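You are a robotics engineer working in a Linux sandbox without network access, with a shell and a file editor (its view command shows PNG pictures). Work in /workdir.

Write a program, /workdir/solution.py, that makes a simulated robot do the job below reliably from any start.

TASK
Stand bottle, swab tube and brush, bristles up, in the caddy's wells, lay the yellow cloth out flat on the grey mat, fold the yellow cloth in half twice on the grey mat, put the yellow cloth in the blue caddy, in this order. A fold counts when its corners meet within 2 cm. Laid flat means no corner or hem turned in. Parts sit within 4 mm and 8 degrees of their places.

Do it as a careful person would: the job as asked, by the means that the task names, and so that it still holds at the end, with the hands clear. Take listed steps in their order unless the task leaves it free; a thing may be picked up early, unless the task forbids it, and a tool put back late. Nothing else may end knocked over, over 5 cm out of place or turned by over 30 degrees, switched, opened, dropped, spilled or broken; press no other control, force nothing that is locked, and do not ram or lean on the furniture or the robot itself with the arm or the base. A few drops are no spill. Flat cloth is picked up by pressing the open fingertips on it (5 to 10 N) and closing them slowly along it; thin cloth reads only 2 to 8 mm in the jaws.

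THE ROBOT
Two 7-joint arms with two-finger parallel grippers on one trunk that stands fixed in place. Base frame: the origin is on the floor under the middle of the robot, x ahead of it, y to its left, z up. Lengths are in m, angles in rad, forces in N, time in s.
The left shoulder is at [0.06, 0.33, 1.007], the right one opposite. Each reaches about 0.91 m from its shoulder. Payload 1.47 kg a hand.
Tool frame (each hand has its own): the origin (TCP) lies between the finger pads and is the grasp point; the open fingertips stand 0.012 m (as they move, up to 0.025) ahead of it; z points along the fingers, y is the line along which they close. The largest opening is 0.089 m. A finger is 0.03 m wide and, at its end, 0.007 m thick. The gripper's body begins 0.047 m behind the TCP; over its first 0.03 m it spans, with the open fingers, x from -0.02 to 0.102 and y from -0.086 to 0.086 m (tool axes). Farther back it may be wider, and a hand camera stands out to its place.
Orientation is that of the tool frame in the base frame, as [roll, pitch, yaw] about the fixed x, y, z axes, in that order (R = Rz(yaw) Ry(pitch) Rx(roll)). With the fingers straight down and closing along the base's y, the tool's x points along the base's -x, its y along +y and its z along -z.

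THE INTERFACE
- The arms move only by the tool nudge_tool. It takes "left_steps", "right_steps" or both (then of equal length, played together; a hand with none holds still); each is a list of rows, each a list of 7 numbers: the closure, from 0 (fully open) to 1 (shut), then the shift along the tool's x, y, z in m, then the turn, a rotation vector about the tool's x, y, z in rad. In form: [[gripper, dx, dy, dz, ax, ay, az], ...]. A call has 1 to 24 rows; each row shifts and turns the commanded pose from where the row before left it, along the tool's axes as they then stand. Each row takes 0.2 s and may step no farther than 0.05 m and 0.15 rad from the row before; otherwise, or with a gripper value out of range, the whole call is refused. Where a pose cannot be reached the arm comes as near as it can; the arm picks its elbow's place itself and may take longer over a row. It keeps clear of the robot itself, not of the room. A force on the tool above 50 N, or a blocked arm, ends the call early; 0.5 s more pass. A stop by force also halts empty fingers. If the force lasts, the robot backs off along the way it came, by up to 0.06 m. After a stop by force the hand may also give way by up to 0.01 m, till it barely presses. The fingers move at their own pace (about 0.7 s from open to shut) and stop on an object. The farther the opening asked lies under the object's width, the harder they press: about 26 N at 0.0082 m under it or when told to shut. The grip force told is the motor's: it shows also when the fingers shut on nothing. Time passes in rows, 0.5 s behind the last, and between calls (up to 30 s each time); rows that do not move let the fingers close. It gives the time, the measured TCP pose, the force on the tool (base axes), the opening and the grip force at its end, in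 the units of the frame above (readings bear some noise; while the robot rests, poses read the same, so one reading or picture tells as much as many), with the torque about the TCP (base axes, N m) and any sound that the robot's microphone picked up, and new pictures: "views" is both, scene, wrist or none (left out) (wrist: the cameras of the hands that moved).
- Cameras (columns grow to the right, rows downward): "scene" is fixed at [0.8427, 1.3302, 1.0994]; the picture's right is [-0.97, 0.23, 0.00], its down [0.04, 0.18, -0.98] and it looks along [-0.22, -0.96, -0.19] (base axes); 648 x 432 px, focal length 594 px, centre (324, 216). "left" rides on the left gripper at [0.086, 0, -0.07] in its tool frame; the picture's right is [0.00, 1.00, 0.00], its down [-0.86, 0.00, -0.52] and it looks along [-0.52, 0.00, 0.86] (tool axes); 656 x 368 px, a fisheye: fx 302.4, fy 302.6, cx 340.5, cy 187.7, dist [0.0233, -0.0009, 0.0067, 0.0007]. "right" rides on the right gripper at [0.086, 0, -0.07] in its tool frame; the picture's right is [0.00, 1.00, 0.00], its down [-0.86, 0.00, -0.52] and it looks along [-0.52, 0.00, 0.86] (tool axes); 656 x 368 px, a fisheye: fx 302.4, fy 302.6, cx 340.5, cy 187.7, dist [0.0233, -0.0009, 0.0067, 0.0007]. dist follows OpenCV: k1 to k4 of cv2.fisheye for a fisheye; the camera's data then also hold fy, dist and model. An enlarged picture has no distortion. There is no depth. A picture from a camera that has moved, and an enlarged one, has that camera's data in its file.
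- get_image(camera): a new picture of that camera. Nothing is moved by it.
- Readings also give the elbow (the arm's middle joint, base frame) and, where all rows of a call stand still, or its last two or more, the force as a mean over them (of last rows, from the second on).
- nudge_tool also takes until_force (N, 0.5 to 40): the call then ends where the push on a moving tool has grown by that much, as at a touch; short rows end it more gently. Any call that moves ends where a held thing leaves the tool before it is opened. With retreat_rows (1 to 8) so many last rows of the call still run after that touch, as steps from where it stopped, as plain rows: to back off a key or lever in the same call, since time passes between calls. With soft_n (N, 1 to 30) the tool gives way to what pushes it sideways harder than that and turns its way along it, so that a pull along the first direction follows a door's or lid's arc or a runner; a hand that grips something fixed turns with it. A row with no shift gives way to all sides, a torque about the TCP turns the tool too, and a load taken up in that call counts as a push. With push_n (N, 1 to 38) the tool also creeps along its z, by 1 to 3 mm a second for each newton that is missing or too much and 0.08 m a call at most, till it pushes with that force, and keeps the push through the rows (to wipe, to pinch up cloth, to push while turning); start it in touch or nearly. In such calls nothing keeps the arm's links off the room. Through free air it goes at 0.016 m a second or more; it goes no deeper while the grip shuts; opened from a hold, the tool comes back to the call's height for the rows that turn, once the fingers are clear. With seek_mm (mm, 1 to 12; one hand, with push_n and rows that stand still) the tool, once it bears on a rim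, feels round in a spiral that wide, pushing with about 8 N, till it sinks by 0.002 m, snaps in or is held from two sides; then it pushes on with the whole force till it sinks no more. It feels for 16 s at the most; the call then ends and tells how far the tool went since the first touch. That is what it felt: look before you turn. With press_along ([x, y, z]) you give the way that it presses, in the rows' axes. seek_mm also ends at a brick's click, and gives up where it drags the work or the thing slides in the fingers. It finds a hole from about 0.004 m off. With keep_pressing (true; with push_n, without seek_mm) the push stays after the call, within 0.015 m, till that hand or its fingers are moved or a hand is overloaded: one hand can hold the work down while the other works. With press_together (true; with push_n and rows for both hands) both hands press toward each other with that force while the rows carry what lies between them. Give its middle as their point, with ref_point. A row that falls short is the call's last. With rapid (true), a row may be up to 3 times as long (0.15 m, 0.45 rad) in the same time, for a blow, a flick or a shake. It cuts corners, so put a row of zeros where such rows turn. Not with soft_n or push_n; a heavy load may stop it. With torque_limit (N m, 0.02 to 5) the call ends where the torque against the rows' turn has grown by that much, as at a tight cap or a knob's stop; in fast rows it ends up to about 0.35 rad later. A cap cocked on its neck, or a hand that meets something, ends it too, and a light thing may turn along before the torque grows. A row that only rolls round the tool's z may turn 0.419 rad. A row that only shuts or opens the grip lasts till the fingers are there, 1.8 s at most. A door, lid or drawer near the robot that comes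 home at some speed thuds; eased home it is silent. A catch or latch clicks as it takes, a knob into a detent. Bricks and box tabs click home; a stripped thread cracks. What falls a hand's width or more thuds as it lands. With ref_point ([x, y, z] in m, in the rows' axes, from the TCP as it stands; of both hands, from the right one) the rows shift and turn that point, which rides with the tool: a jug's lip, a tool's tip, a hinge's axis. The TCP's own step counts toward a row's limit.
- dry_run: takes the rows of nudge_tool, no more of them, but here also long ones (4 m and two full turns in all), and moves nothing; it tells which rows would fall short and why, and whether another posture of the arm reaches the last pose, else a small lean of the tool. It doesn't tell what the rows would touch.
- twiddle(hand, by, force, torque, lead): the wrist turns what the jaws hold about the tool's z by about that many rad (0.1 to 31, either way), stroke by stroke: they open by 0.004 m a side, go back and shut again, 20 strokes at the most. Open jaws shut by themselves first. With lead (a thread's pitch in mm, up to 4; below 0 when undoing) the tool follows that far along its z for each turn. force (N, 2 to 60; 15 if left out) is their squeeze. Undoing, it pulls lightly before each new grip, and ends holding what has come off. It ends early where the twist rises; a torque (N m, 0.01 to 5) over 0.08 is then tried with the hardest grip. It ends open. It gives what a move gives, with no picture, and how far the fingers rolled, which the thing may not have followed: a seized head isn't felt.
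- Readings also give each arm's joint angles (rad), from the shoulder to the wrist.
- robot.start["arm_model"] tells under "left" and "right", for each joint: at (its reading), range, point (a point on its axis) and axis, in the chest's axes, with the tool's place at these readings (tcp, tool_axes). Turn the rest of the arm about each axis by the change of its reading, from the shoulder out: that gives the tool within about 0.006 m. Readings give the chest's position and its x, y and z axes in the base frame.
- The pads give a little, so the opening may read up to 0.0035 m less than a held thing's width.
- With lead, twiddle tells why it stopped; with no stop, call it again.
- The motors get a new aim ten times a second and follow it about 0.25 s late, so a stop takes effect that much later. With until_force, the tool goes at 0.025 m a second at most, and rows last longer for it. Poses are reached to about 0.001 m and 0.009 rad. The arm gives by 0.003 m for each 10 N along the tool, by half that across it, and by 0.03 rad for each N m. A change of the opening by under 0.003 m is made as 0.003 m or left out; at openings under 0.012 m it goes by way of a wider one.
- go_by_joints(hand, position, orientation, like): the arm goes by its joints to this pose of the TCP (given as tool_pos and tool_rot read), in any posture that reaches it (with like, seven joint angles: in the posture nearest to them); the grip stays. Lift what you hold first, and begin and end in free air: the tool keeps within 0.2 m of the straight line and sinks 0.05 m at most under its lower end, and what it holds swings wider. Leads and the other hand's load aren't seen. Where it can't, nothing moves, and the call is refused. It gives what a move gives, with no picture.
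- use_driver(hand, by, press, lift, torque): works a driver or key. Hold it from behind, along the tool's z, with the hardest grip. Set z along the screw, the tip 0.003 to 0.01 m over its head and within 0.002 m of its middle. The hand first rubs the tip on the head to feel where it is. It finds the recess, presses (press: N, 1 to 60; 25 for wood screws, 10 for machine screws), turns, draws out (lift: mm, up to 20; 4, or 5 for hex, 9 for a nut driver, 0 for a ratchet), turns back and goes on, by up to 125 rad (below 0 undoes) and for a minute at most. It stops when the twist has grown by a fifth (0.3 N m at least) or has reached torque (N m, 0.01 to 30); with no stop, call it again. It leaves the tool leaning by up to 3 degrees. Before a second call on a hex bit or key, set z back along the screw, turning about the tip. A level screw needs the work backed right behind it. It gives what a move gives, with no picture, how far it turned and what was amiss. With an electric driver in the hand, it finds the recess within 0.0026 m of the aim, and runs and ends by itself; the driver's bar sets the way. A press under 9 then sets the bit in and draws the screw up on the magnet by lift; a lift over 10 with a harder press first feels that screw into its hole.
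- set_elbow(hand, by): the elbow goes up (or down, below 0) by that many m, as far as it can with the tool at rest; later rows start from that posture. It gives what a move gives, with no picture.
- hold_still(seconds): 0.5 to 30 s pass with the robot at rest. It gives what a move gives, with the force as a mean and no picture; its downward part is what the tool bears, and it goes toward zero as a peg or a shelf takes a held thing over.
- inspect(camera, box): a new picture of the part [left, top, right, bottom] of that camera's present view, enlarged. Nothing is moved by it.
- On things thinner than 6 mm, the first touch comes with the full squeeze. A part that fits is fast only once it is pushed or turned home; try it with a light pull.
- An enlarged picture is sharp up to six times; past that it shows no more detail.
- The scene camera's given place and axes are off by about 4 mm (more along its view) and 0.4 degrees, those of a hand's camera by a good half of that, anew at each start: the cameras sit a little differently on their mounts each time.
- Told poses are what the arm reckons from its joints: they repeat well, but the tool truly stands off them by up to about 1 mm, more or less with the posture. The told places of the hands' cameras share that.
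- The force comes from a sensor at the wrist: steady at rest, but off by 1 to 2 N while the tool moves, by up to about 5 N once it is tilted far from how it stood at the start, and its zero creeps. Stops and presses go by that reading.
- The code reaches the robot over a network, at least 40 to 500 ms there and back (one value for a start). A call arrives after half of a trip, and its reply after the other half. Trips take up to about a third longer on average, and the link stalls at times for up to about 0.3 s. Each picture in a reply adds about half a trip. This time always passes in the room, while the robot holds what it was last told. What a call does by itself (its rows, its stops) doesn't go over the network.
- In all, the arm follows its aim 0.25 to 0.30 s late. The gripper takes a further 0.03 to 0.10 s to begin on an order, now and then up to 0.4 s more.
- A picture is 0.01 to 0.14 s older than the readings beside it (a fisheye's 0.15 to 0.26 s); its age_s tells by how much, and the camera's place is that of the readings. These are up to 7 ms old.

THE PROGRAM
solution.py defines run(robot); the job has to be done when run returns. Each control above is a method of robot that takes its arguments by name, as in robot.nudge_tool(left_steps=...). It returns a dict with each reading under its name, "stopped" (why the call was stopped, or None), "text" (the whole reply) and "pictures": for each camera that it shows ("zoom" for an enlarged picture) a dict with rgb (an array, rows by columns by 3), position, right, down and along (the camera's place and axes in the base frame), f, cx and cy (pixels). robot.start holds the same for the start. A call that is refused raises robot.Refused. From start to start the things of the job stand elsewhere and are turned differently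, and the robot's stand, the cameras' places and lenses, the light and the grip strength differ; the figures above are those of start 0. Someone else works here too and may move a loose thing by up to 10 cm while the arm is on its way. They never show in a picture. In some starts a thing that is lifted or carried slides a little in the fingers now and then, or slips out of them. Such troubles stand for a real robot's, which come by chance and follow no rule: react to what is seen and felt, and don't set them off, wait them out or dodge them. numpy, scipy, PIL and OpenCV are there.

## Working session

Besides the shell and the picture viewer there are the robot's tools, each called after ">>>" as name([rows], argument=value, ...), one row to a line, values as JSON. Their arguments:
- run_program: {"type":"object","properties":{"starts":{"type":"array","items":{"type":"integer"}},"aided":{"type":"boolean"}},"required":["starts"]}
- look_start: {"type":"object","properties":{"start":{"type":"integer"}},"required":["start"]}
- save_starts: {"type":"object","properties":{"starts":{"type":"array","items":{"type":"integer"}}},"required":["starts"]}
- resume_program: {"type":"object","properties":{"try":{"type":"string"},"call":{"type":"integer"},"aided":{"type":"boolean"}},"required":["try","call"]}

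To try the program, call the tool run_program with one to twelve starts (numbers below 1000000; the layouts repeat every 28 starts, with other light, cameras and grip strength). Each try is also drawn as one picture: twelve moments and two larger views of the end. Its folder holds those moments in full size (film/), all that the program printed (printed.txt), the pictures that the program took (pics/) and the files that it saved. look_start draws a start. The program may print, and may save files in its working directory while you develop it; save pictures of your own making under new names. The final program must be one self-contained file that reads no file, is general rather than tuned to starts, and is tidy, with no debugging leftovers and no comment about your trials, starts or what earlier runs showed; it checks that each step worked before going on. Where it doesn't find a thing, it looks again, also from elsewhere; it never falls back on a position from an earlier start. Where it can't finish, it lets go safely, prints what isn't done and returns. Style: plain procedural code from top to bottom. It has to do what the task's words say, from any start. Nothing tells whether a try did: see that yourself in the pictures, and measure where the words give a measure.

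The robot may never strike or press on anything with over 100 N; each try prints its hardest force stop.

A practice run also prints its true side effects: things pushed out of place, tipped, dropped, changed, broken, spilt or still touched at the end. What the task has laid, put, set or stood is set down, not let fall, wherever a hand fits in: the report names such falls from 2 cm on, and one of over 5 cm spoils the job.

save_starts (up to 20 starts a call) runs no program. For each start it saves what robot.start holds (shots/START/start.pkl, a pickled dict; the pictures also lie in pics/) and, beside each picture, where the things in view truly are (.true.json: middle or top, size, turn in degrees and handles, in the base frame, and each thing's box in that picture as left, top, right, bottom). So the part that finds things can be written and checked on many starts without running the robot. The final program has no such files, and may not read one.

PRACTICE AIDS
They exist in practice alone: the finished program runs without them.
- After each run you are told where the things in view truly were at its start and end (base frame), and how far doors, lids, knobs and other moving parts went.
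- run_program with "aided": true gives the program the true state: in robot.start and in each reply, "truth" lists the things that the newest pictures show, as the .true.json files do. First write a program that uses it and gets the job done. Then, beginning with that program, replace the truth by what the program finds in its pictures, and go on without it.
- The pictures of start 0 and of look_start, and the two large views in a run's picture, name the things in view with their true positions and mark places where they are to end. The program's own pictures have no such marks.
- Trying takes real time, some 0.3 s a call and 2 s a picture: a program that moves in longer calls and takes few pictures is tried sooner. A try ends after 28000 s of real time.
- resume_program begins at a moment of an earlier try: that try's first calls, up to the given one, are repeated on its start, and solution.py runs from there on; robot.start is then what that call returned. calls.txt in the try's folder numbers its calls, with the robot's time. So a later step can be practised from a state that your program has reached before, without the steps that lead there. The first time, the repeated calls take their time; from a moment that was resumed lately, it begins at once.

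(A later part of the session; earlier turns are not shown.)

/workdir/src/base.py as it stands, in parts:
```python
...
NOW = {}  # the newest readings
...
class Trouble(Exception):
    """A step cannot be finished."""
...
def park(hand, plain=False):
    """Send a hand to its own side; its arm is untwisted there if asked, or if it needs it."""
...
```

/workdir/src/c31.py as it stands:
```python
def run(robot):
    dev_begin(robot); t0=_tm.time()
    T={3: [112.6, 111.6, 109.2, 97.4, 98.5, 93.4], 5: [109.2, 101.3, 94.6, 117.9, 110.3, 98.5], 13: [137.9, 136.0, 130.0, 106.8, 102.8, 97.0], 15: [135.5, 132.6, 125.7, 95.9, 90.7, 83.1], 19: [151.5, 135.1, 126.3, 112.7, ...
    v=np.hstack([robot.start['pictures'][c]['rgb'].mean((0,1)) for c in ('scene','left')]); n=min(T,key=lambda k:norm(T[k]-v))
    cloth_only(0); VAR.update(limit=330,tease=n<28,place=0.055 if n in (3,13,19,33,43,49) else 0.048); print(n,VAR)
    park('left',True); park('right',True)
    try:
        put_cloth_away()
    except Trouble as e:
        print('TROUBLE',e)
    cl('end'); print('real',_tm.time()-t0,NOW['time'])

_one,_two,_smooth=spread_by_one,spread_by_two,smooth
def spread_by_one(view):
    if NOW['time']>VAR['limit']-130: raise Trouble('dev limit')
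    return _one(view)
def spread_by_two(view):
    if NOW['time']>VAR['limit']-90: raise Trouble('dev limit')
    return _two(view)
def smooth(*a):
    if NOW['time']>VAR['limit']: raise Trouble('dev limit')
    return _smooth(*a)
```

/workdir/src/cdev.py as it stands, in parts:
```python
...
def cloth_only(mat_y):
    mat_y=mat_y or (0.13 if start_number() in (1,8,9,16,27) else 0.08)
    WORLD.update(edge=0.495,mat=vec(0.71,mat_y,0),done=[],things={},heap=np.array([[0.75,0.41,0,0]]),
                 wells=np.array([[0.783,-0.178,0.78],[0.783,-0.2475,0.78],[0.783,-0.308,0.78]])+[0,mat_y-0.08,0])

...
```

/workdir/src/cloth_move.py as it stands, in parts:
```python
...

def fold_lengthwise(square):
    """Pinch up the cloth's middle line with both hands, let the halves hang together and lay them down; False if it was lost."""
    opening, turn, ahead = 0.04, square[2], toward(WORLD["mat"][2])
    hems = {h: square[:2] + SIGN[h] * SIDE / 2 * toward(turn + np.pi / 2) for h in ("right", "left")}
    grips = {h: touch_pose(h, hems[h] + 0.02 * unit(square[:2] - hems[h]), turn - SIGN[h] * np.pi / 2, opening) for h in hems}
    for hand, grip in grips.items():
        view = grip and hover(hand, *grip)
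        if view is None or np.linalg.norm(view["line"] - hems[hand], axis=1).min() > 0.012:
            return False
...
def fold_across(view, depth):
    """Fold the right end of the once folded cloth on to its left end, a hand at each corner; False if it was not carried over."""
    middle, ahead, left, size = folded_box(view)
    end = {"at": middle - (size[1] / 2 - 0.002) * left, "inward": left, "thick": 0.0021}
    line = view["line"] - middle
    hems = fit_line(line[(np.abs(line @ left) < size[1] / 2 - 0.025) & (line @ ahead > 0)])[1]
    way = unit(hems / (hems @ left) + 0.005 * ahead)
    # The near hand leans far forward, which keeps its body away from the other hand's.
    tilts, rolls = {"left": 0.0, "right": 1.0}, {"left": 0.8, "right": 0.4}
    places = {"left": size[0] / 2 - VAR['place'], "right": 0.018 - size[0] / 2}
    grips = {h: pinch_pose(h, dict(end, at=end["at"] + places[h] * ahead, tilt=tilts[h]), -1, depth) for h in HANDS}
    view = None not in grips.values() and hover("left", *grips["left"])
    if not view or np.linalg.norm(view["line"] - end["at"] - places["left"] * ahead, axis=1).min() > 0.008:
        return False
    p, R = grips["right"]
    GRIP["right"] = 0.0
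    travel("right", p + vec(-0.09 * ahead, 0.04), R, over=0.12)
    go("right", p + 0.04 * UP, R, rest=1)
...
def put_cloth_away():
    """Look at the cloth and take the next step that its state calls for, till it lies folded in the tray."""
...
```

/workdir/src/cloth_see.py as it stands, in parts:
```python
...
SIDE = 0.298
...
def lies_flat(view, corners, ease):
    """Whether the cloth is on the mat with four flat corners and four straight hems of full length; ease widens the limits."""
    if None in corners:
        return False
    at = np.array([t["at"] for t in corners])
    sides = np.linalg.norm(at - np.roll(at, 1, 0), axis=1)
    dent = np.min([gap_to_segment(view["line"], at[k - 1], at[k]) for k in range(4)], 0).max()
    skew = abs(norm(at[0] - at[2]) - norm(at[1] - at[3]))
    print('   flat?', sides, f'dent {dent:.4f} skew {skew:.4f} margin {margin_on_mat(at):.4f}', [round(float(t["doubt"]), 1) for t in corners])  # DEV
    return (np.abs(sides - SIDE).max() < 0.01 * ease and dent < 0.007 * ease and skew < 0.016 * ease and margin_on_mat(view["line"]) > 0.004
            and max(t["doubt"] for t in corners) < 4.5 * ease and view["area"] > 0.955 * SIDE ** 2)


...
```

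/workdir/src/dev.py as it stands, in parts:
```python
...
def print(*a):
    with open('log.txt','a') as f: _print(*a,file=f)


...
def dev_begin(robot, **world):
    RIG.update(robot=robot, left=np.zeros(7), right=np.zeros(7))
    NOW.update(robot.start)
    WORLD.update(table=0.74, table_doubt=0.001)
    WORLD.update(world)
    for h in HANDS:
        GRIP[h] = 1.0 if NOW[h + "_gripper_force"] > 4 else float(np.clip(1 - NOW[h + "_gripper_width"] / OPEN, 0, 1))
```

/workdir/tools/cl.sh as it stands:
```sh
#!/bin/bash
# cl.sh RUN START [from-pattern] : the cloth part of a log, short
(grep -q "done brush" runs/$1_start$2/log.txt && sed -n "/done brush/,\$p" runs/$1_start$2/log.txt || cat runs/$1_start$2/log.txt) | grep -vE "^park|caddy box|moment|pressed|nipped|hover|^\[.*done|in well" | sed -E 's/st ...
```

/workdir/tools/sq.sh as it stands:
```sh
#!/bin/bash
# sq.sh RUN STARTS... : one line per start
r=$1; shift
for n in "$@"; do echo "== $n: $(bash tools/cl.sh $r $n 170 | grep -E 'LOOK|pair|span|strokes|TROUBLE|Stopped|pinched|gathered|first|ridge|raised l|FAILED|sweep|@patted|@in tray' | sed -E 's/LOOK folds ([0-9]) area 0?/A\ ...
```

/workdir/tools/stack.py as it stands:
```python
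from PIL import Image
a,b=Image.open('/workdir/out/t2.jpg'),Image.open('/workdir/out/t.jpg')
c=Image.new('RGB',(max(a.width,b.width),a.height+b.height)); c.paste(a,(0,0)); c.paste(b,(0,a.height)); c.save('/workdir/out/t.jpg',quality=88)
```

```bash
cd /workdir; python3 - <<'E'
import re
s=open('src/cloth_move.py').read()
s=s.replace("VAR['place']","FAR_HOLD")
s=s.replace('''def fold_lengthwise(square):''','''FAR_HOLD = 0.055  # how far from the loose hems the far hand holds the end for the second fold


def fold_lengthwise(square):''')
open('src/cloth_move.py','w').write(s)
s=open('src/cloth_see.py').read()
s=s.replace('view["area"] > 0.955 * SIDE ** 2','view["area"] > 0.94 * SIDE ** 2')
open('src/cloth_see.py','w').write(s)
open('src/c31.py','w').write('''def run(robot):
    dev_begin(robot); t0=_tm.time()
    cloth_only(0); VAR.update(limit=380); print(VAR)
    park('left',True); park('right',True)
    try:
        put_cloth_away()
    except Trouble as e:
        print('TROUBLE',e)
    cl('end'); print('real',_tm.time()-t0,NOW['time'])

_one,_two,_tidy=spread_by_one,spread_by_two,tidy
def spread_by_one(view):
    if NOW['time']>VAR['limit']-130: raise Trouble('dev limit')
    return _one(view)
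def spread_by_two(view):
    if NOW['time']>VAR['limit']-90: raise Trouble('dev limit')
    return _two(view)
def tidy(*a):
    if NOW['time']>VAR['limit']: raise Trouble('dev limit')
    return _tidy(*a)
''')
E
python3 tools/build.py base bench items cloth_see cloth_move dev cdev c31; grep -n "VAR" src/cloth_move.py src/cloth_see.py src/items.py src/base.py src/bench.py
```

```text
(no output)
```

>>> run_program(starts=[33,41,43,47,49,58,62,67,73,76,79,80], aided=true)

```text
start 33: the program ran to its end; ended at 392 s after 181 calls; force stops 1, the hardest at 50 N; side effects: none; picture: runs/086_start33/film.png
truly, at the start (base frame, m): flux cleaner bottle middle [0.588, 0.319, 0.79], turned -92.0 degrees; swab tube middle [0.53, 0.367, 0.784], turned 91.0 degrees; flux brush middle [0.529, 0.479, 0.747], turned 174.0 degrees; yellow cloth middle [0.767, 0.403, 0.759], its own corners [[0.784, 0.443, 0.741], [0.841, 0.381, 0.757], [0.837, 0.345, 0.767], [0.653, 0.42, 0.741]], 29% lying open; grey mat top [0.71, 0.08, 0.742], turned -90.0 degrees; blue caddy top [0.647, -0.24, 0.744], turned -90.0 degrees; blue caddy middle [0.675, -0.24, 0.76], turned -90.0 degrees
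truly, at the end (base frame, m): flux cleaner bottle middle [0.553, 0.346, 0.79], turned -140.0 degrees; swab tube middle [0.529, 0.368, 0.784], turned 93.0 degrees; flux brush middle [0.529, 0.479, 0.747], turned 174.0 degrees; yellow cloth middle [0.672, 0.121, 0.743], its own corners [[0.849, 0.231, 0.743], [0.786, -0.05, 0.747], [0.497, 0.008, 0.741], [0.586, 0.247, 0.743]], 99% lying open; grey mat top [0.71, 0.08, 0.742], turned -90.0 degrees; blue caddy top [0.647, -0.24, 0.744], turned -90.0 degrees

start 41: the program ran to its end; ended at 413 s after 161 calls; force stops 0; side effects: none; picture: runs/086_start41/film.png
truly, at the start (base frame, m): flux cleaner bottle middle [0.569, 0.348, 0.79], turned -158.0 degrees; swab tube middle [0.678, 0.542, 0.784], turned 126.0 degrees; flux brush middle [0.57, 0.518, 0.747], turned -179.0 degrees; yellow cloth middle [0.772, 0.382, 0.758], its own corners [[0.809, 0.399, 0.741], [0.841, 0.312, 0.741], [0.821, 0.309, 0.755], [0.645, 0.448, 0.741]], 31% lying open; grey mat top [0.71, 0.08, 0.742], turned -90.0 degrees; blue caddy top [0.647, -0.24, 0.744], turned -90.0 degrees; blue caddy middle [0.675, -0.24, 0.76], turned -90.0 degrees
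truly, at the end (base frame, m): flux cleaner bottle middle [0.569, 0.348, 0.79], turned -158.0 degrees; swab tube middle [0.678, 0.542, 0.784], turned 126.0 degrees; flux brush middle [0.563, 0.521, 0.747], turned 170.0 degrees; yellow cloth middle [0.635, 0.234, 0.748], its own corners [[0.699, 0.28, 0.744], [0.709, 0.3, 0.741], [0.687, 0.347, 0.746], [0.699, 0.274, 0.743]], 28% lying open; grey mat top [0.71, 0.08, 0.742], turned -90.0 degrees; blue caddy top [0.647, -0.24, 0.744], turned -90.0 degrees

start 43: the program ran to its end; ended at 373 s after 163 calls; force stops 0; side effects: none; picture: runs/086_start43/film.png
truly, at the start (base frame, m): flux cleaner bottle middle [0.559, 0.315, 0.79], turned -172.0 degrees; swab tube middle [0.637, 0.544, 0.784], turned -3.0 degrees; flux brush middle [0.547, 0.441, 0.747], turned 171.0 degrees; yellow cloth middle [0.788, 0.373, 0.755], its own corners [[0.828, 0.393, 0.741], [0.864, 0.334, 0.758], [0.84, 0.307, 0.767], [0.66, 0.429, 0.741]], 30% lying open; grey mat top [0.71, 0.08, 0.742], turned -90.0 degrees; blue caddy top [0.647, -0.24, 0.744], turned -90.0 degrees; blue caddy middle [0.675, -0.24, 0.76], turned -90.0 degrees
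truly, at the end (base frame, m): flux cleaner bottle middle [0.559, 0.315, 0.79], turned -172.0 degrees; swab tube middle [0.637, 0.544, 0.784], turned -3.0 degrees; flux brush middle [0.547, 0.441, 0.747], turned 171.0 degrees; yellow cloth middle [0.643, 0.205, 0.747], its own corners [[0.714, 0.233, 0.744], [0.717, 0.293, 0.745], [0.704, 0.309, 0.745], [0.712, 0.232, 0.743]], 31% lying open; grey mat top [0.71, 0.08, 0.742], turned -90.0 degrees; blue caddy top [0.647, -0.24, 0.744], turned -90.0 degrees

start 47: the program ran to its end; ended at 570 s after 301 calls; force stops 0; side effects: none; picture: runs/086_start47/film.png
truly, at the start (base frame, m): flux cleaner bottle middle [0.567, 0.319, 0.79], turned -39.0 degrees; swab tube middle [0.614, 0.52, 0.784], turned -151.0 degrees; flux brush middle [0.562, 0.501, 0.747], turned 175.0 degrees; yellow cloth middle [0.752, 0.379, 0.758], its own corners [[0.773, 0.412, 0.741], [0.834, 0.347, 0.742], [0.796, 0.315, 0.759], [0.623, 0.445, 0.741]], 31% lying open; grey mat top [0.71, 0.08, 0.742], turned -90.0 degrees; blue caddy top [0.647, -0.24, 0.744], turned -90.0 degrees; blue caddy middle [0.675, -0.24, 0.76], turned -90.0 degrees
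truly, at the end (base frame, m): flux cleaner bottle middle [0.567, 0.319, 0.79], turned -39.0 degrees; swab tube middle [0.614, 0.52, 0.784], turned -151.0 degrees; flux brush middle [0.517, 0.524, 0.748], turned -16.0 degrees; yellow cloth middle [0.633, -0.244, 0.752], its own corners [[0.69, -0.168, 0.749], [0.691, -0.16, 0.751], [0.689, -0.163, 0.758], [0.69, -0.172, 0.747]], 25% lying open; grey mat top [0.71, 0.08, 0.742], turned -90.0 degrees; blue caddy top [0.647, -0.24, 0.744], turned -90.0 degrees; blue caddy middle [0.675, -0.24, 0.76], turned -90.0 degrees

start 49: the program ran to its end; ended at 303 s after 138 calls; force stops 0; side effects: none; picture: runs/086_start49/film.png
truly, at the start (base frame, m): flux cleaner bottle middle [0.544, 0.303, 0.79], turned -148.0 degrees; swab tube middle [0.524, 0.404, 0.784], turned 0.0 degrees; flux brush middle [0.562, 0.514, 0.747], turned -175.0 degrees; yellow cloth middle [0.754, 0.369, 0.758], its own corners [[0.78, 0.403, 0.741], [0.832, 0.339, 0.753], [0.798, 0.313, 0.786], [0.642, 0.447, 0.741]], 27% lying open; grey mat top [0.71, 0.08, 0.742], turned -90.0 degrees; blue caddy top [0.647, -0.24, 0.744], turned -90.0 degrees
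truly, at the end (base frame, m): flux cleaner bottle middle [0.544, 0.303, 0.79], turned -148.0 degrees; swab tube middle [0.524, 0.404, 0.784], turned 0.0 degrees; flux brush middle [0.55, 0.571, 0.748], turned -174.0 degrees; yellow cloth middle [0.64, 0.133, 0.747], its own corners [[0.707, 0.137, 0.764], [0.694, 0.135, 0.774], [0.711, 0.221, 0.748], [0.706, 0.211, 0.755]], 26% lying open; grey mat top [0.71, 0.08, 0.742], turned -90.0 degrees; blue caddy top [0.647, -0.24, 0.744], turned -90.0 degrees

start 58: the program ran to its end; ended at 356 s after 172 calls; force stops 0; side effects: kit swabs on the floor; picture: runs/086_start58/film.png
truly, at the start (base frame, m): flux cleaner bottle middle [0.576, 0.331, 0.79], turned -107.0 degrees; swab tube middle [0.517, 0.233, 0.784], turned -88.0 degrees; flux brush middle [0.563, 0.466, 0.747], turned 175.0 degrees; yellow cloth middle [0.773, 0.434, 0.76], its own corners [[0.787, 0.468, 0.741], [0.857, 0.396, 0.769], [0.834, 0.377, 0.784], [0.643, 0.454, 0.741]], 28% lying open; grey mat top [0.71, 0.08, 0.742], turned -90.0 degrees; blue caddy top [0.647, -0.24, 0.744], turned -90.0 degrees
truly, at the end (base frame, m): flux cleaner bottle middle [0.576, 0.331, 0.79], turned -107.0 degrees; swab tube middle [0.804, 0.331, 0.013], turned -73.0 degrees; flux brush middle [0.544, 0.468, 0.748], turned 174.0 degrees; yellow cloth middle [0.684, 0.104, 0.743], its own corners [[0.847, 0.232, 0.748], [0.815, -0.054, 0.747], [0.52, -0.028, 0.743], [0.553, 0.263, 0.742]], 100% lying open; grey mat top [0.71, 0.08, 0.742], turned -90.0 degrees; blue caddy top [0.647, -0.24, 0.744], turned -90.0 degrees

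start 62: the program ran to its end; ended at 347 s after 156 calls; force stops 0; side effects: none; picture: runs/086_start62/film.png
truly, at the start (base frame, m): flux cleaner bottle middle [0.6, 0.321, 0.79], turned -101.0 degrees; swab tube middle [0.674, 0.505, 0.784], turned -75.0 degrees; flux brush middle [0.53, 0.484, 0.747], turned -177.0 degrees; yellow cloth middle [0.791, 0.406, 0.759], its own corners [[0.809, 0.438, 0.741], [0.877, 0.341, 0.745], [0.849, 0.335, 0.763], [0.659, 0.466, 0.741]], 32% lying open; grey mat top [0.71, 0.08, 0.742], turned -90.0 degrees; blue caddy top [0.647, -0.24, 0.744], turned -90.0 degrees
truly, at the end (base frame, m): flux cleaner bottle middle [0.6, 0.321, 0.79], turned -101.0 degrees; swab tube middle [0.67, 0.545, 0.753], turned 40.0 degrees; flux brush middle [0.53, 0.484, 0.747], turned -177.0 degrees; yellow cloth middle [0.636, -0.242, 0.748], its own corners [[0.693, -0.162, 0.755], [0.689, -0.16, 0.757], [0.689, -0.165, 0.758], [0.693, -0.162, 0.745]], 26% lying open; grey mat top [0.71, 0.08, 0.742], turned -90.0 degrees; blue caddy top [0.647, -0.24, 0.744], turned -90.0 degrees; blue caddy middle [0.675, -0.24, 0.76], turned -90.0 degrees

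start 67: the program ran to its end; ended at 513 s after 226 calls; force stops 0; side effects: none; picture: runs/086_start67/film.png
truly, at the start (base frame, m): flux cleaner bottle middle [0.548, 0.312, 0.79], turned 16.0 degrees; swab tube middle [0.701, 0.574, 0.784], turned -40.0 degrees; flux brush middle [0.544, 0.473, 0.747], turned 171.0 degrees; yellow cloth middle [0.774, 0.381, 0.759], its own corners [[0.803, 0.418, 0.741], [0.856, 0.328, 0.741], [0.83, 0.313, 0.746], [0.647, 0.42, 0.741]], 29% lying open; grey mat top [0.71, 0.08, 0.742], turned -90.0 degrees; blue caddy top [0.647, -0.24, 0.744], turned -90.0 degrees
truly, at the end (base frame, m): flux cleaner bottle middle [0.548, 0.312, 0.79], turned 16.0 degrees; swab tube middle [0.701, 0.574, 0.784], turned -40.0 degrees; flux brush middle [0.544, 0.473, 0.747], turned 171.0 degrees; yellow cloth middle [0.63, 0.147, 0.752], its own corners [[0.7, 0.215, 0.768], [0.668, 0.208, 0.772], [0.688, 0.211, 0.762], [0.656, 0.204, 0.749]], 26% lying open; grey mat top [0.71, 0.08, 0.742], turned -90.0 degrees; blue caddy top [0.647, -0.24, 0.744], turned -90.0 degrees

start 73: the program ran to its end; ended at 390 s after 162 calls; force stops 0; side effects: none; picture: runs/086_start73/film.png
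truly, at the start (base frame, m): flux cleaner bottle middle [0.534, 0.322, 0.79], turned -93.0 degrees; swab tube middle [0.685, 0.515, 0.784], turned 132.0 degrees; flux brush middle [0.545, 0.502, 0.747], turned -174.0 degrees; yellow cloth middle [0.791, 0.38, 0.758], its own corners [[0.821, 0.419, 0.741], [0.863, 0.35, 0.759], [0.851, 0.314, 0.761], [0.666, 0.437, 0.741]], 30% lying open; grey mat top [0.71, 0.08, 0.742], turned -90.0 degrees; blue caddy top [0.647, -0.24, 0.744], turned -90.0 degrees; blue caddy middle [0.675, -0.24, 0.76], turned -90.0 degrees
truly, at the end (base frame, m): flux cleaner bottle middle [0.534, 0.322, 0.79], turned -93.0 degrees; swab tube middle [0.666, 0.578, 0.753], turned -155.0 degrees; flux brush middle [0.545, 0.502, 0.747], turned -174.0 degrees; yellow cloth middle [0.639, 0.204, 0.749], its own corners [[0.715, 0.233, 0.744], [0.72, 0.262, 0.743], [0.708, 0.303, 0.741], [0.711, 0.228, 0.743]], 28% lying open; grey mat top [0.71, 0.08, 0.742], turned -90.0 degrees; blue caddy top [0.647, -0.24, 0.744], turned -90.0 degrees

start 76: the program ran to its end; ended at 396 s after 165 calls; force stops 0; side effects: none; picture: runs/086_start76/film.png
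truly, at the start (base frame, m): flux cleaner bottle middle [0.569, 0.31, 0.79], turned 80.0 degrees; swab tube middle [0.545, 0.384, 0.784], turned -84.0 degrees; flux brush middle [0.545, 0.483, 0.747], turned -168.0 degrees; yellow cloth middle [0.749, 0.373, 0.76], its own corners [[0.779, 0.406, 0.741], [0.839, 0.322, 0.759], [0.807, 0.309, 0.748], [0.627, 0.417, 0.741]], 28% lying open; grey mat top [0.71, 0.08, 0.742], turned -90.0 degrees; blue caddy top [0.647, -0.24, 0.744], turned -90.0 degrees
truly, at the end (base frame, m): flux cleaner bottle middle [0.569, 0.31, 0.79], turned 80.0 degrees; swab tube middle [0.545, 0.384, 0.784], turned -84.0 degrees; flux brush middle [0.543, 0.488, 0.747], turned 168.0 degrees; yellow cloth middle [0.638, -0.246, 0.751], its own corners [[0.699, -0.177, 0.748], [0.688, -0.152, 0.747], [0.688, -0.154, 0.753], [0.699, -0.179, 0.745]], 27% lying open; grey mat top [0.71, 0.08, 0.742], turned -90.0 degrees; blue caddy top [0.647, -0.24, 0.744], turned -90.0 degrees; blue caddy middle [0.675, -0.24, 0.76], turned -90.0 degrees

start 79: the program ran to its end; ended at 436 s after 206 calls; force stops 0; side effects: none; picture: runs/086_start79/film.png
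truly, at the start (base frame, m): flux cleaner bottle middle [0.543, 0.302, 0.79], turned -72.0 degrees; swab tube middle [0.636, 0.575, 0.784], turned -17.0 degrees; flux brush middle [0.567, 0.484, 0.747], turned -176.0 degrees; yellow cloth middle [0.769, 0.402, 0.759], its own corners [[0.804, 0.424, 0.741], [0.843, 0.36, 0.757], [0.829, 0.351, 0.785], [0.643, 0.467, 0.741]], 28% lying open; grey mat top [0.71, 0.08, 0.742], turned -90.0 degrees; blue caddy top [0.647, -0.24, 0.744], turned -90.0 degrees
truly, at the end (base frame, m): flux cleaner bottle middle [0.543, 0.305, 0.79], turned -73.0 degrees; swab tube middle [0.636, 0.575, 0.784], turned -17.0 degrees; flux brush middle [0.557, 0.482, 0.747], turned -178.0 degrees; yellow cloth middle [0.644, -0.246, 0.75], its own corners [[0.718, -0.179, 0.749], [0.708, -0.168, 0.749], [0.703, -0.172, 0.758], [0.7, -0.193, 0.747]], 26% lying open; grey mat top [0.71, 0.08, 0.742], turned -90.0 degrees; blue caddy top [0.647, -0.24, 0.744], turned -90.0 degrees; blue caddy middle [0.675, -0.24, 0.76], turned -90.0 degrees

start 80: the program ran to its end; ended at 1584 s after 889 calls; force stops 0; side effects: none; picture: runs/086_start80/film.png
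truly, at the start (base frame, m): flux cleaner bottle middle [0.565, 0.314, 0.79], turned -106.0 degrees; swab tube middle [0.511, 0.212, 0.784], turned -12.0 degrees; flux brush middle [0.533, 0.47, 0.747], turned -174.0 degrees; yellow cloth middle [0.753, 0.368, 0.757], its own corners [[0.784, 0.403, 0.742], [0.826, 0.334, 0.758], [0.806, 0.304, 0.763], [0.622, 0.431, 0.741]], 32% lying open; grey mat top [0.71, 0.08, 0.742], turned -90.0 degrees; blue caddy top [0.647, -0.24, 0.744], turned -90.0 degrees; blue caddy middle [0.675, -0.24, 0.76], turned -90.0 degrees
truly, at the end (base frame, m): flux cleaner bottle middle [0.565, 0.314, 0.79], turned -106.0 degrees; flux brush middle [0.533, 0.47, 0.747], turned -174.0 degrees; yellow cloth middle [0.64, 0.162, 0.747], its own corners [[0.712, 0.229, 0.748], [0.706, 0.235, 0.747], [0.692, 0.248, 0.745], [0.71, 0.226, 0.743]], 25% lying open; grey mat top [0.71, 0.08, 0.742], turned -90.0 degrees; blue caddy top [0.647, -0.24, 0.744], turned -90.0 degrees; blue caddy middle [0.675, -0.24, 0.76], turned -90.0 degrees
```

```bash
cd /workdir; bash tools/sq.sh 086 33 41 43 47 49 58 62 67 73 76 79 80
```

```text
== 33: A0.291|first 2.2 1 c3:20|l.033w.002|Gr|r.033w.001|span 0.233|A0.905|S|A0.964|A0.995|S|A01.000|A01.007|S|A01.001|sweep|A01.008|S|A0.995|A01.006|S|A01.000|TROUBLE dev limit|
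== 41: A0.304|first 2.2 1 c3:2|l.033w.002|Gr|r.033w.002|span 0.257|A0.935|S|A0.953|A0.969|S|A0.975|F1|A1.494|F2 .005 .003|A2.255|pat|pat|pat|A2.258|TROUBLE dev limit|
== 43: A0.301|first 2.6 1 c3:7|l.033w.002|r.033w.002|span 0.255|A0.999|S|A01.006|A01.019|S|A01.023|S|A01.023|F1|A1.519|F2 .004 .004|A2.236|pat|pat|pat|A2.301|TROUBLE dev limit|
== 47: A0.308|first 1.5 1 c3:2|A0.401|first 1.6 1 c3:4|A0.433|first 1.6 1 c3:3|A0.437|first 2.0 1 c3:4|A0.439|first 1.4 1 c3:3|A0.439|first 2.2 1 c3:3|A0.440|first 2.1 1 c3:3|A0.440|first 2.5 1 c3:3|A0.439|first 2.1 1 c3:3|A0.440|first 2.2 1 c3:3|A0.440|first 2.1 1 c3:4|A0.441|first 2.3 1 c3:3|A0.441|first 2.3 1 c3:4|A0.441|first 2.4 1 c3:3|A0.441|first 2.5 1 c3:3|A0.442|first 2.1 -1 c2:4|A0.459|first 1.3 1 c3:4|l.033w.002|r.033w.001|r.04w.002|span 0.254|A0.936|S|A0.949|S|A0.968|F1|A1.488|F2 .004 .003|A2.249|pat|pat|pat|A
== 49: A0.257|first 3.2 1 c3:8|l.033w.002|r.033w.002|span 0.258|A0.827|PAIR 0.6 0.7 False|r.033w.002|l.033w.002|span 0.256|A0.955|S|A0.966|S|A0.970|F1|A1.485|F2 .003 .003|LOST|A1.251|TROUBLE dev limit|
== 58: A0.271|first 1.2 1 c3:3|l.033w.002|r.033w.0|r.04w.002|span 0.241|A0.988|S|A0.998|A01.005|S|A01.005|A01.016|S|A0.997|sweep|A01.014|S|A01.011|S|A01.007|S|A01.007|TROUBLE dev limit|
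== 62: A0.305|first 2.9 1 c3:2|A0.304|first 2.8 1 c3:2|l.033w.002|Gr|r.033w.002|span 0.255|A0.962|S|A0.978|F1|A1.494|F2 .006 .005|A2.249|pat|pat|pat|A2.252|tray|A2.239|
== 67: A0.282|first 4.9 1 c2:75|l.033w.002|Gr|r.033w.002|span 0.249|A0.803|first 4.6 1 c3:24|l.033w.008|Gr|r.033w.001|span 0.239|A0.954|S|A0.978|A0.985|S|A01.001|A01.008|S|A01.003|F1|A1.484|F2 .003 .003|A2.253|TROUBLE dev limit|
== 73: A0.297|first 6.8 1 c3:27|l.033w.0|l.04w.002|Gr|r.033w.002|span 0.246|A0.901|S|A0.970|A0.991|F1|A1.506|F2 .004 .004|A2.253|pat|pat|pat|A2.256|TROUBLE dev limit|
== 76: A0.276|first 5.4 1 c3:16|l.033w.002|r.033w.002|span 0.247|A0.969|S|A0.980|A0.989|S|A0.995|F1|A1.502|F2 .006 .003|A2.253|pat|pat|pat|A2.269|tray|A2.248|
== 79: A0.273|first 3.1 1 c3:4|l.033w.0|l.04w.002|r.033w.001|span 0.258|A0.967|S|A0.977|A0.991|S|A0.991|F1|A1.497|F2 .005 .006|A2.254|pat|pat|pat|A2.255|tray|A2.230|pat|pat|pat|A2.235|
== 80: A0.322|first 3.5 1 c3:4|l.033w.002|Gr|r.033w.001|span 0.260|A0.944|S|A0.967|A0.956|S|A0.984|F1|A1.497|F2 .006 .007|A2.251|pat|pat|pat|A2.246|A2.246|A2.246|A2.246|A2.245|A2.245|A2.245|A2.245|A2.245|A2.245|A2.245|A2.245|A2.245|A2.245|A2.245|A2.245|A2.246|A2.245|A2.245|A2.245|A2.245|A2.245|A2.245|A2.245|A2.245|A2.245|A2.245|A2.246|A2.245|A2.245|A2.245|A2.245|A2.245|A2.245|A2.245|A2.245|A2.245|A2.246|A2.245|A2.245|A2.245|A2.245|A2.245|A2.244|A2.245|A2.245|A2.245|A2.245|A2.245|A2.245|A2.245|A2.245|A2.245|A2.245|A2.245|A
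```

```bash
cd /workdir; for n in 41 43 73 80 76 79 62; do echo == $n; bash tools/cl.sh 086 $n 190 | sed -n '/LOOK folds 1/,$p' | grep -E "@|folded\?|moved" | head -14; done
```

```text
== 41
 folded? 1 [0.001 0.002] 0.974 ruffle 0.025
 @raised [[711,226,17],[686,-45,37],[692,-31,23],[707,221,13]] {03: 8, 12: 21}
 @down [[711,226,17],[697,169,61],[699,171,41],[706,221,13]] {02: 61, 03: 8, 12: 20, 23: 58}
 @folded [[712,226,11],[715,225,12],[707,211,21],[710,223,8]] {01: 3, 02: 19, 03: 5, 12: 18, 13: 7, 23: 18}
 @11o [[712,226,11],[715,225,12],[707,211,21],[710,223,8]] {01: 3, 02: 19, 03: 5, 12: 18, 13: 7, 23: 18}
 folded? 2 [ 0.004 -.000] 0.993 ruffle 0.071
 @patted [[713,226,8],[721,238,6],[700,281,3],[711,223,5]] {01: 15, 02: 57, 03: 5, 12: 48, 13: 18, 23: 59}
 @patted [[718,226,7],[734,240,5],[726,291,4],[716,223,5]] {01: 21, 02: 66, 03: 4, 12: 52, 13: 25, 23: 69}
 @patted [[699,280,4],[709,300,1],[687,347,6],[699,274,3]] {01: 23, 02: 68, 03: 6, 12: 52, 13: 28}
 @12o [[699,280,4],[709,300,1],[687,347,6],[699,274,3]] {01: 23, 02: 68, 03: 6, 12: 52, 13: 28}
 folded? 2 [.008 .022] 0.847 ruffle 0.149
 @end [[699,280,4],[709,300,1],[687,347,6],[699,274,3]] {01: 23, 02: 68, 03: 6, 12: 52, 13: 28}
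== 43
 folded? 1 [.003 .008] 0.983 ruffle 0.022
 @raised [[712,220,15],[694,-28,26],[687,-29,20],[710,219,12]] {03: 4, 12: 9}
 @down [[712,220,15],[696,175,45],[689,170,42],[710,219,12]] {01: 56, 02: 61, 03: 4, 12: 9, 13: 57, 23: 61}
 @folded [[712,220,15],[707,147,22],[692,114,14],[710,219,13]] {03: 3, 12: 37}
 @11o [[712,220,15],[707,147,22],[692,114,14],[710,219,13]] {03: 3, 12: 37}
 folded? 2 [ .009 -0.012 ] 0.969 ruffle 0.222
 @patted [[713,222,6],[705,220,19],[683,131,18],[711,221,4]] {01: 15, 03: 3, 13: 16}
 @patted [[715,221,5],[719,279,2],[669,159,12],[713,220,3]] {01: 58, 03: 3, 13: 59}
 @patted [[714,233,4],[717,293,5],[704,309,5],[712,232,3]] {01: 60, 03: 2, 12: 21, 13: 61}
 @12o [[714,233,4],[717,293,5],[704,309,5],[712,232,3]] {01: 60, 03: 2, 12: 21, 13: 61}
 folded? 2 [0.008 0.032] 0.941 ruffle 0.056
 @end [[714,233,4],[717,293,5],[704,309,5],[712,232,3]] {01: 60, 03: 2, 12: 21, 13: 61}
== 73
 folded? 1 [.001 .006] 0.981 ruffle 0.025
 @raised [[713,224,6],[693,-49,22],[688,-38,10],[707,219,3]] {03: 8, 12: 17}
 @down [[713,224,6],[702,165,51],[695,156,37],[707,219,3]] {03: 8, 12: 18}
 @folded [[713,224,6],[703,227,17],[698,208,21],[708,219,3]] {01: 15, 02: 27, 03: 8, 12: 20, 13: 17, 23: 23}
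 @11o [[713,224,6],[703,227,17],[698,208,21],[708,219,3]] {01: 15, 02: 27, 03: 8, 12: 20, 13: 17, 23: 23}
 folded? 2 [.005 .004] 0.953 ruffle 0.044
 @patted [[714,224,4],[707,237,4],[694,263,9],[709,219,3]] {01: 15, 02: 44, 03: 7, 12: 29, 13: 18, 23: 47}
 @patted [[716,222,4],[724,244,3],[722,270,4],[711,218,3]] {01: 23, 02: 48, 03: 6, 12: 26, 13: 29, 23: 53}
 @patted [[715,233,4],[720,262,3],[708,303,1],[711,228,3]] {01: 29, 03: 6, 12: 43, 13: 35}
 @12o [[715,233,4],[720,262,3],[708,303,1],[711,228,3]] {01: 29, 03: 6, 12: 43, 13: 35}
 folded? 2 [.006 .017] 0.875 ruffle 0.120
 @end [[715,233,4],[720,262,3],[708,303,1],[711,228,3]] {01: 29, 03: 6, 12: 43, 13: 35}
== 80
 folded? 1 [0.002 .003] 0.968 ruffle 0.019
 @raised [[710,228,18],[688,-38,14],[687,-40,9],[708,223,11]] {03: 9, 12: 5}
 @down [[710,228,18],[691,159,44],[690,149,35],[708,223,11]] {03: 9, 12: 13}
 @folded [[709,227,20],[699,193,34],[694,191,35],[708,223,11]] {01: 38, 02: 42, 03: 10, 12: 5, 13: 39, 23: 42}
 @11o [[709,227,20],[699,193,34],[694,191,35],[708,223,11]] {01: 38, 02: 42, 03: 10, 12: 5, 13: 39, 23: 42}
 folded? 2 [.002 .000] 0.981 ruffle 0.314
 @patted [[712,228,11],[707,230,10],[699,236,9],[710,224,3]] {01: 5, 02: 15, 03: 9, 12: 10, 13: 10, 23: 17}
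 @patted [[712,228,11],[707,230,10],[701,233,9],[710,224,3]] {01: 5, 02: 12, 03: 9, 12: 7, 13: 10, 23: 14}
 @patted [[712,229,8],[706,235,7],[692,248,5],[710,226,3]] {01: 9, 02: 28, 03: 6, 12: 19, 13: 11, 23: 28}
 @12o [[712,229,8],[706,235,7],[692,248,5],[710,226,3]] {01: 9, 02: 28, 03: 6, 12: 19, 13: 11, 23: 28}
 folded? 2 [0.005 .007] 0.906 ruffle 0.050
 moved? ((-.009), (.001))
 @13o [[712,229,8],[706,235,7],[692,248,5],[710,226,3]] {01: 9, 02: 28, 03: 6, 12: 19, 13: 11, 23: 28}
 folded? 2 [.005 .006] 0.911 ruffle 0.048
== 76
 folded? 1 [0.002 0.005] 0.975 ruffle 0.011
 @raised [[711,224,16],[693,-39,32],[694,-27,28],[707,221,7]] {03: 10, 12: 13}
 @down [[711,223,16],[695,171,54],[696,175,43],[707,220,7]] {01: 66, 02: 57, 03: 10, 12: 12, 13: 69, 23: 59}
 @folded [[713,223,9],[704,244,21],[706,210,29],[709,220,3]] {01: 26, 02: 25, 03: 8, 12: 35, 13: 30, 23: 28}
 @10o [[713,223,9],[704,244,21],[706,210,29],[709,220,3]] {01: 26, 02: 25, 03: 8, 12: 35, 13: 30, 23: 28}
 folded? 2 [0.005 0.007] 0.934 ruffle 0.107
 @patted [[713,223,6],[708,246,3],[706,244,11],[710,220,3]] {01: 24, 02: 23, 03: 5, 12: 8, 13: 26, 23: 26}
 @patted [[713,223,6],[709,247,4],[709,245,11],[710,220,3]] {01: 24, 02: 23, 03: 5, 12: 7, 13: 27, 23: 26}
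 @patted [[713,223,5],[708,251,3],[707,249,9],[710,220,3]] {01: 29, 02: 27, 03: 5, 12: 6, 13: 31, 23: 30}
 @11o [[713,223,5],[708,251,3],[707,249,9],[710,220,3]] {01: 29, 02: 27, 03: 5, 12: 6, 13: 31, 23: 30}
 folded? 2 [0.005 .011] 0.964 ruffle 0.013
 @in tray [[699,-178,8],[687,-152,7],[687,-154,13],[699,-180,5]] {01: 29, 02: 27, 03: 4, 12: 6, 13: 31, 23: 30}
 @12o [[699,-177,8],[688,-152,7],[688,-154,13],[699,-179,5]] {01: 27, 02: 26, 03: 4, 12: 6, 13: 29, 23: 28}
 folded? 2 [.004 .007] 0.919 ruffle 0.018
== 79
 folded? 1 [0.003 0.003] 0.965 ruffle 0.012
 @raised [[709,224,21],[705,-39,19],[693,-31,10],[695,219,15]] {03: 16, 12: 17}
 @down [[709,224,21],[707,166,51],[693,162,38],[695,219,15]] {01: 65, 02: 66, 03: 16, 12: 20, 13: 65, 23: 61}
 @folded [[710,225,17],[707,228,21],[700,207,27],[696,219,12]] {01: 6, 02: 23, 03: 16, 12: 23, 13: 17, 23: 20}
 @11o [[710,225,17],[707,228,21],[700,207,27],[696,219,12]] {01: 6, 02: 23, 03: 16, 12: 23, 13: 17, 23: 20}
 folded? 2 [.004 0.001 ] 0.98 ruffle 0.030
 @patted [[711,226,8],[710,237,8],[702,234,18],[696,214,5]] {01: 11, 02: 16, 03: 19, 12: 13, 13: 27, 23: 25}
 @patted [[711,226,8],[710,237,8],[702,234,18],[696,214,5]] {01: 11, 02: 16, 03: 19, 12: 13, 13: 27, 23: 25}
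 @patted [[711,227,5],[709,239,6],[701,238,17],[696,215,5]] {01: 12, 02: 19, 03: 19, 12: 14, 13: 27, 23: 26}
 @12o [[711,227,5],[709,239,6],[701,238,17],[696,215,5]] {01: 12, 02: 19, 03: 19, 12: 14, 13: 27, 23: 26}
 folded? 2 [.005 0.001 ] 0.975 ruffle 0.019
 @in tray [[709,-182,12],[698,-171,11],[693,-173,18],[692,-195,7]] {01: 16, 02: 19, 03: 22, 12: 9, 13: 25, 23: 25}
 @13o [[709,-181,12],[698,-170,9],[692,-173,18],[692,-195,7]] {01: 16, 02: 20, 03: 23, 12: 11, 13: 26, 23: 25}
 folded? 2 [ .006 -.002] 0.892 ruffle 0.136
== 62
 folded? 1 [.000 .001] 0.98 ruffle 0.018
 @raised [[709,222,19],[698,-45,22],[697,-39,7],[710,224,5]] {03: 14, 12: 16}
 @down [[709,222,19],[701,161,54],[702,156,41],[710,224,5]] {03: 14, 12: 14}
 @folded [[710,224,16],[707,228,17],[704,215,23],[709,225,3]] {01: 5, 02: 13, 03: 13, 12: 15, 13: 14, 23: 23}
 @11o [[710,224,16],[707,228,17],[704,215,23],[709,225,3]] {01: 5, 02: 13, 03: 13, 12: 15, 13: 14, 23: 23}
 folded? 2 [.001 0. ] 0.985 ruffle 0.068
 @patted [[711,225,13],[708,229,14],[705,225,15],[710,225,3]] {01: 5, 02: 6, 03: 10, 12: 5, 13: 12, 23: 13}
 @patted [[711,225,13],[708,229,14],[705,225,15],[710,225,3]] {01: 5, 02: 6, 03: 10, 12: 5, 13: 12, 23: 13}
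 @patted [[711,226,12],[708,231,13],[704,229,16],[711,225,3]] {01: 6, 02: 9, 03: 9, 12: 5, 13: 12, 23: 15}
 @12o [[711,226,12],[708,231,13],[704,229,16],[711,225,3]] {01: 6, 02: 9, 03: 9, 12: 5, 13: 12, 23: 15}
 folded? 2 [.002 0.002 ] 0.977 ruffle 0.021
 @in tray [[693,-163,16],[689,-160,17],[689,-165,19],[693,-162,5]] {01: 5, 02: 5, 03: 11, 12: 5, 13: 13, 23: 15}
 @13o [[693,-162,15],[689,-160,17],[689,-165,18],[693,-162,5]] {01: 5, 02: 6, 03: 10, 12: 5, 13: 13, 23: 14}
 folded? 2 [ 0.002 -.002] 0.957 ruffle 0.019
```

```bash
cd /workdir; cat tools/snaps.py; for n in 49 67; do echo == $n; bash tools/cl.sh 086 $n 190 | sed -n '/LOOK folds 1/,$p' | grep -E "@|folded\?|moved|raised|FAILED" | head -12; done; for n in 41 43 73 80 76 79 62 49 67; do grep -E "^\[.*raised" runs/086_start$n/log.txt | grep -oE "w=[0-9.]+" | tr '\n' ' '; ls runs/086_start$n/snap_* | tail -n +9 | head -6 | xargs -n1 basename | tr '\n' ' '; echo; done
```

```text
import sys,pickle; sys.path.insert(0,'/workdir/tools')
from off import *
use(globals(),'base','bench')
def draw(f,centre=None,half=0.22,res=0.0014):
    cam,t,hands=pickle.load(open(f,'rb'))[:3]
    v=top_view(cam,0.745,centre if centre is not None else t['centre'],half,res)
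    im=u8(v)
    for k,c in enumerate(t['own_corners']):
        cv2.circle(im,px(v,c),2,(255,0,0),-1); cv2.putText(im,f"{k}"+(f":{(c[2]-0.741)*1000:.0f}" if c[2]>0.7465 else ''),px(v,c),0,0.4,(0,0,255),1)
    cv2.putText(im,f.split('/')[-2][4:]+' '+f.split('snap_')[-1][:-4]+f" {t['lies_open']}",(2,12),0,0.4,(255,0,255),1)
    return im
if __name__=='__main__':
    cols=int(sys.argv[1]); half=float(sys.argv[2]); res=float(sys.argv[3])
    sheet([draw(f,None,half,res) for f in sys.argv[4:]],cols)
== 49
 folded? 1 [-.000 .000] 0.975 ruffle 0.019
 @raised [[704,-32,24],[674,-50,27],[710,221,8],[706,211,15]] {01: 35, 23: 13}
[272.2] raised l p=[ .650 -.026 .774] w=.003| r p=[ .567 -.024 .776] w=.003
[277.3] DRAW FAILED l p=[.653 .137 0.863 ] w=.003| r p=[.571 .121 .873] w=.003
 @down [[708,131,110],[682,113,129],[711,221,8],[706,211,15]] {01: 37, 23: 13}
 @12o [[707,137,24],[694,135,34],[711,221,8],[706,211,15]] {01: 17, 23: 13}
 folded? 1 [ .002 -.144] 0.961 ruffle 0.232
 @end [[707,137,24],[694,135,34],[711,221,8],[706,211,15]] {01: 17, 23: 13}
== 67
 folded? 1 [0.005 .004] 0.922 ruffle 0.068
 @raised [[700,218,24],[693,-24,18],[709,-24,25],[654,203,13]] {03: 50, 12: 17}
[483.1] raised l p=[ .676 -.024 .773] w=.003| r p=[ .583 -.024 .776] w=.003
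 @down [[702,216,26],[678,172,40],[695,175,41],[655,203,13]] {01: 52, 02: 44, 03: 50, 12: 17, 13: 47, 23: 56}
 @folded [[700,215,28],[668,208,32],[688,211,22],[656,204,9]] {01: 33, 02: 14, 03: 49, 12: 23, 13: 26, 23: 35}
 @18o [[700,215,28],[668,208,32],[688,211,22],[656,204,9]] {01: 33, 02: 14, 03: 49, 12: 23, 13: 26, 23: 35}
 folded? 2 [.016 0.002 ] 0.898 ruffle 0.187
 @end [[700,215,28],[668,208,32],[688,211,22],[656,204,9]] {01: 33, 02: 14, 03: 49, 12: 23, 13: 26, 23: 35}
w=0.0056 w=0.0032 snap_09o.pkl snap_10o.pkl snap_11o.pkl snap_12o.pkl 
w=0.0048 w=0.0048 snap_09o.pkl snap_10o.pkl snap_11o.pkl snap_12o.pkl 
w=0.0047 w=0.0047 snap_09o.pkl snap_10o.pkl snap_11o.pkl snap_12o.pkl 
w=0.0065 w=0.0077 snap_09o.pkl snap_100o.pkl snap_101o.pkl snap_102o.pkl snap_103o.pkl snap_104o.pkl 
w=0.0060 w=0.0036 snap_09o.pkl snap_10o.pkl snap_11o.pkl snap_12o.pkl 
w=0.0052 w=0.0064 snap_09o.pkl snap_10o.pkl snap_11o.pkl snap_12o.pkl snap_13o.pkl snap_14o.pkl 
w=0.0069 w=0.0051 snap_09o.pkl snap_10o.pkl snap_11o.pkl snap_12o.pkl snap_13o.pkl 
w=0.0031 w=0.0037 snap_09o.pkl snap_10o.pkl snap_11o.pkl snap_12o.pkl 
w=0.0036 w=0.0036 snap_09k.pkl snap_10p.pkl snap_11o.pkl snap_12o.pkl snap_13o.pkl snap_14o.pkl 
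```

```bash
cd /workdir; R=runs/086_start; python3 tools/snaps.py 6 0.11 0.0008 ${R}41/snap_11o.pkl ${R}43/snap_11o.pkl ${R}73/snap_11o.pkl ${R}80/snap_11o.pkl ${R}76/snap_10o.pkl ${R}79/snap_11o.pkl ${R}62/snap_11o.pkl ${R}62/snap_12o.pkl ${R}80/snap_12o.pkl ${R}76/snap_11o.pkl ${R}79/snap_12o.pkl ${R}79/snap_13o.pkl; cp out/t.jpg out/t2.jpg;  python3 tools/snaps.py 5 0.19 0.00115 ${R}49/snap_10o.pkl ${R}67/snap_16o.pkl ${R}67/snap_17o.pkl ${R}43/snap_10o.pkl ${R}41/snap_10o.pkl; python3 tools/stack.py
```

```text
(no output)
```

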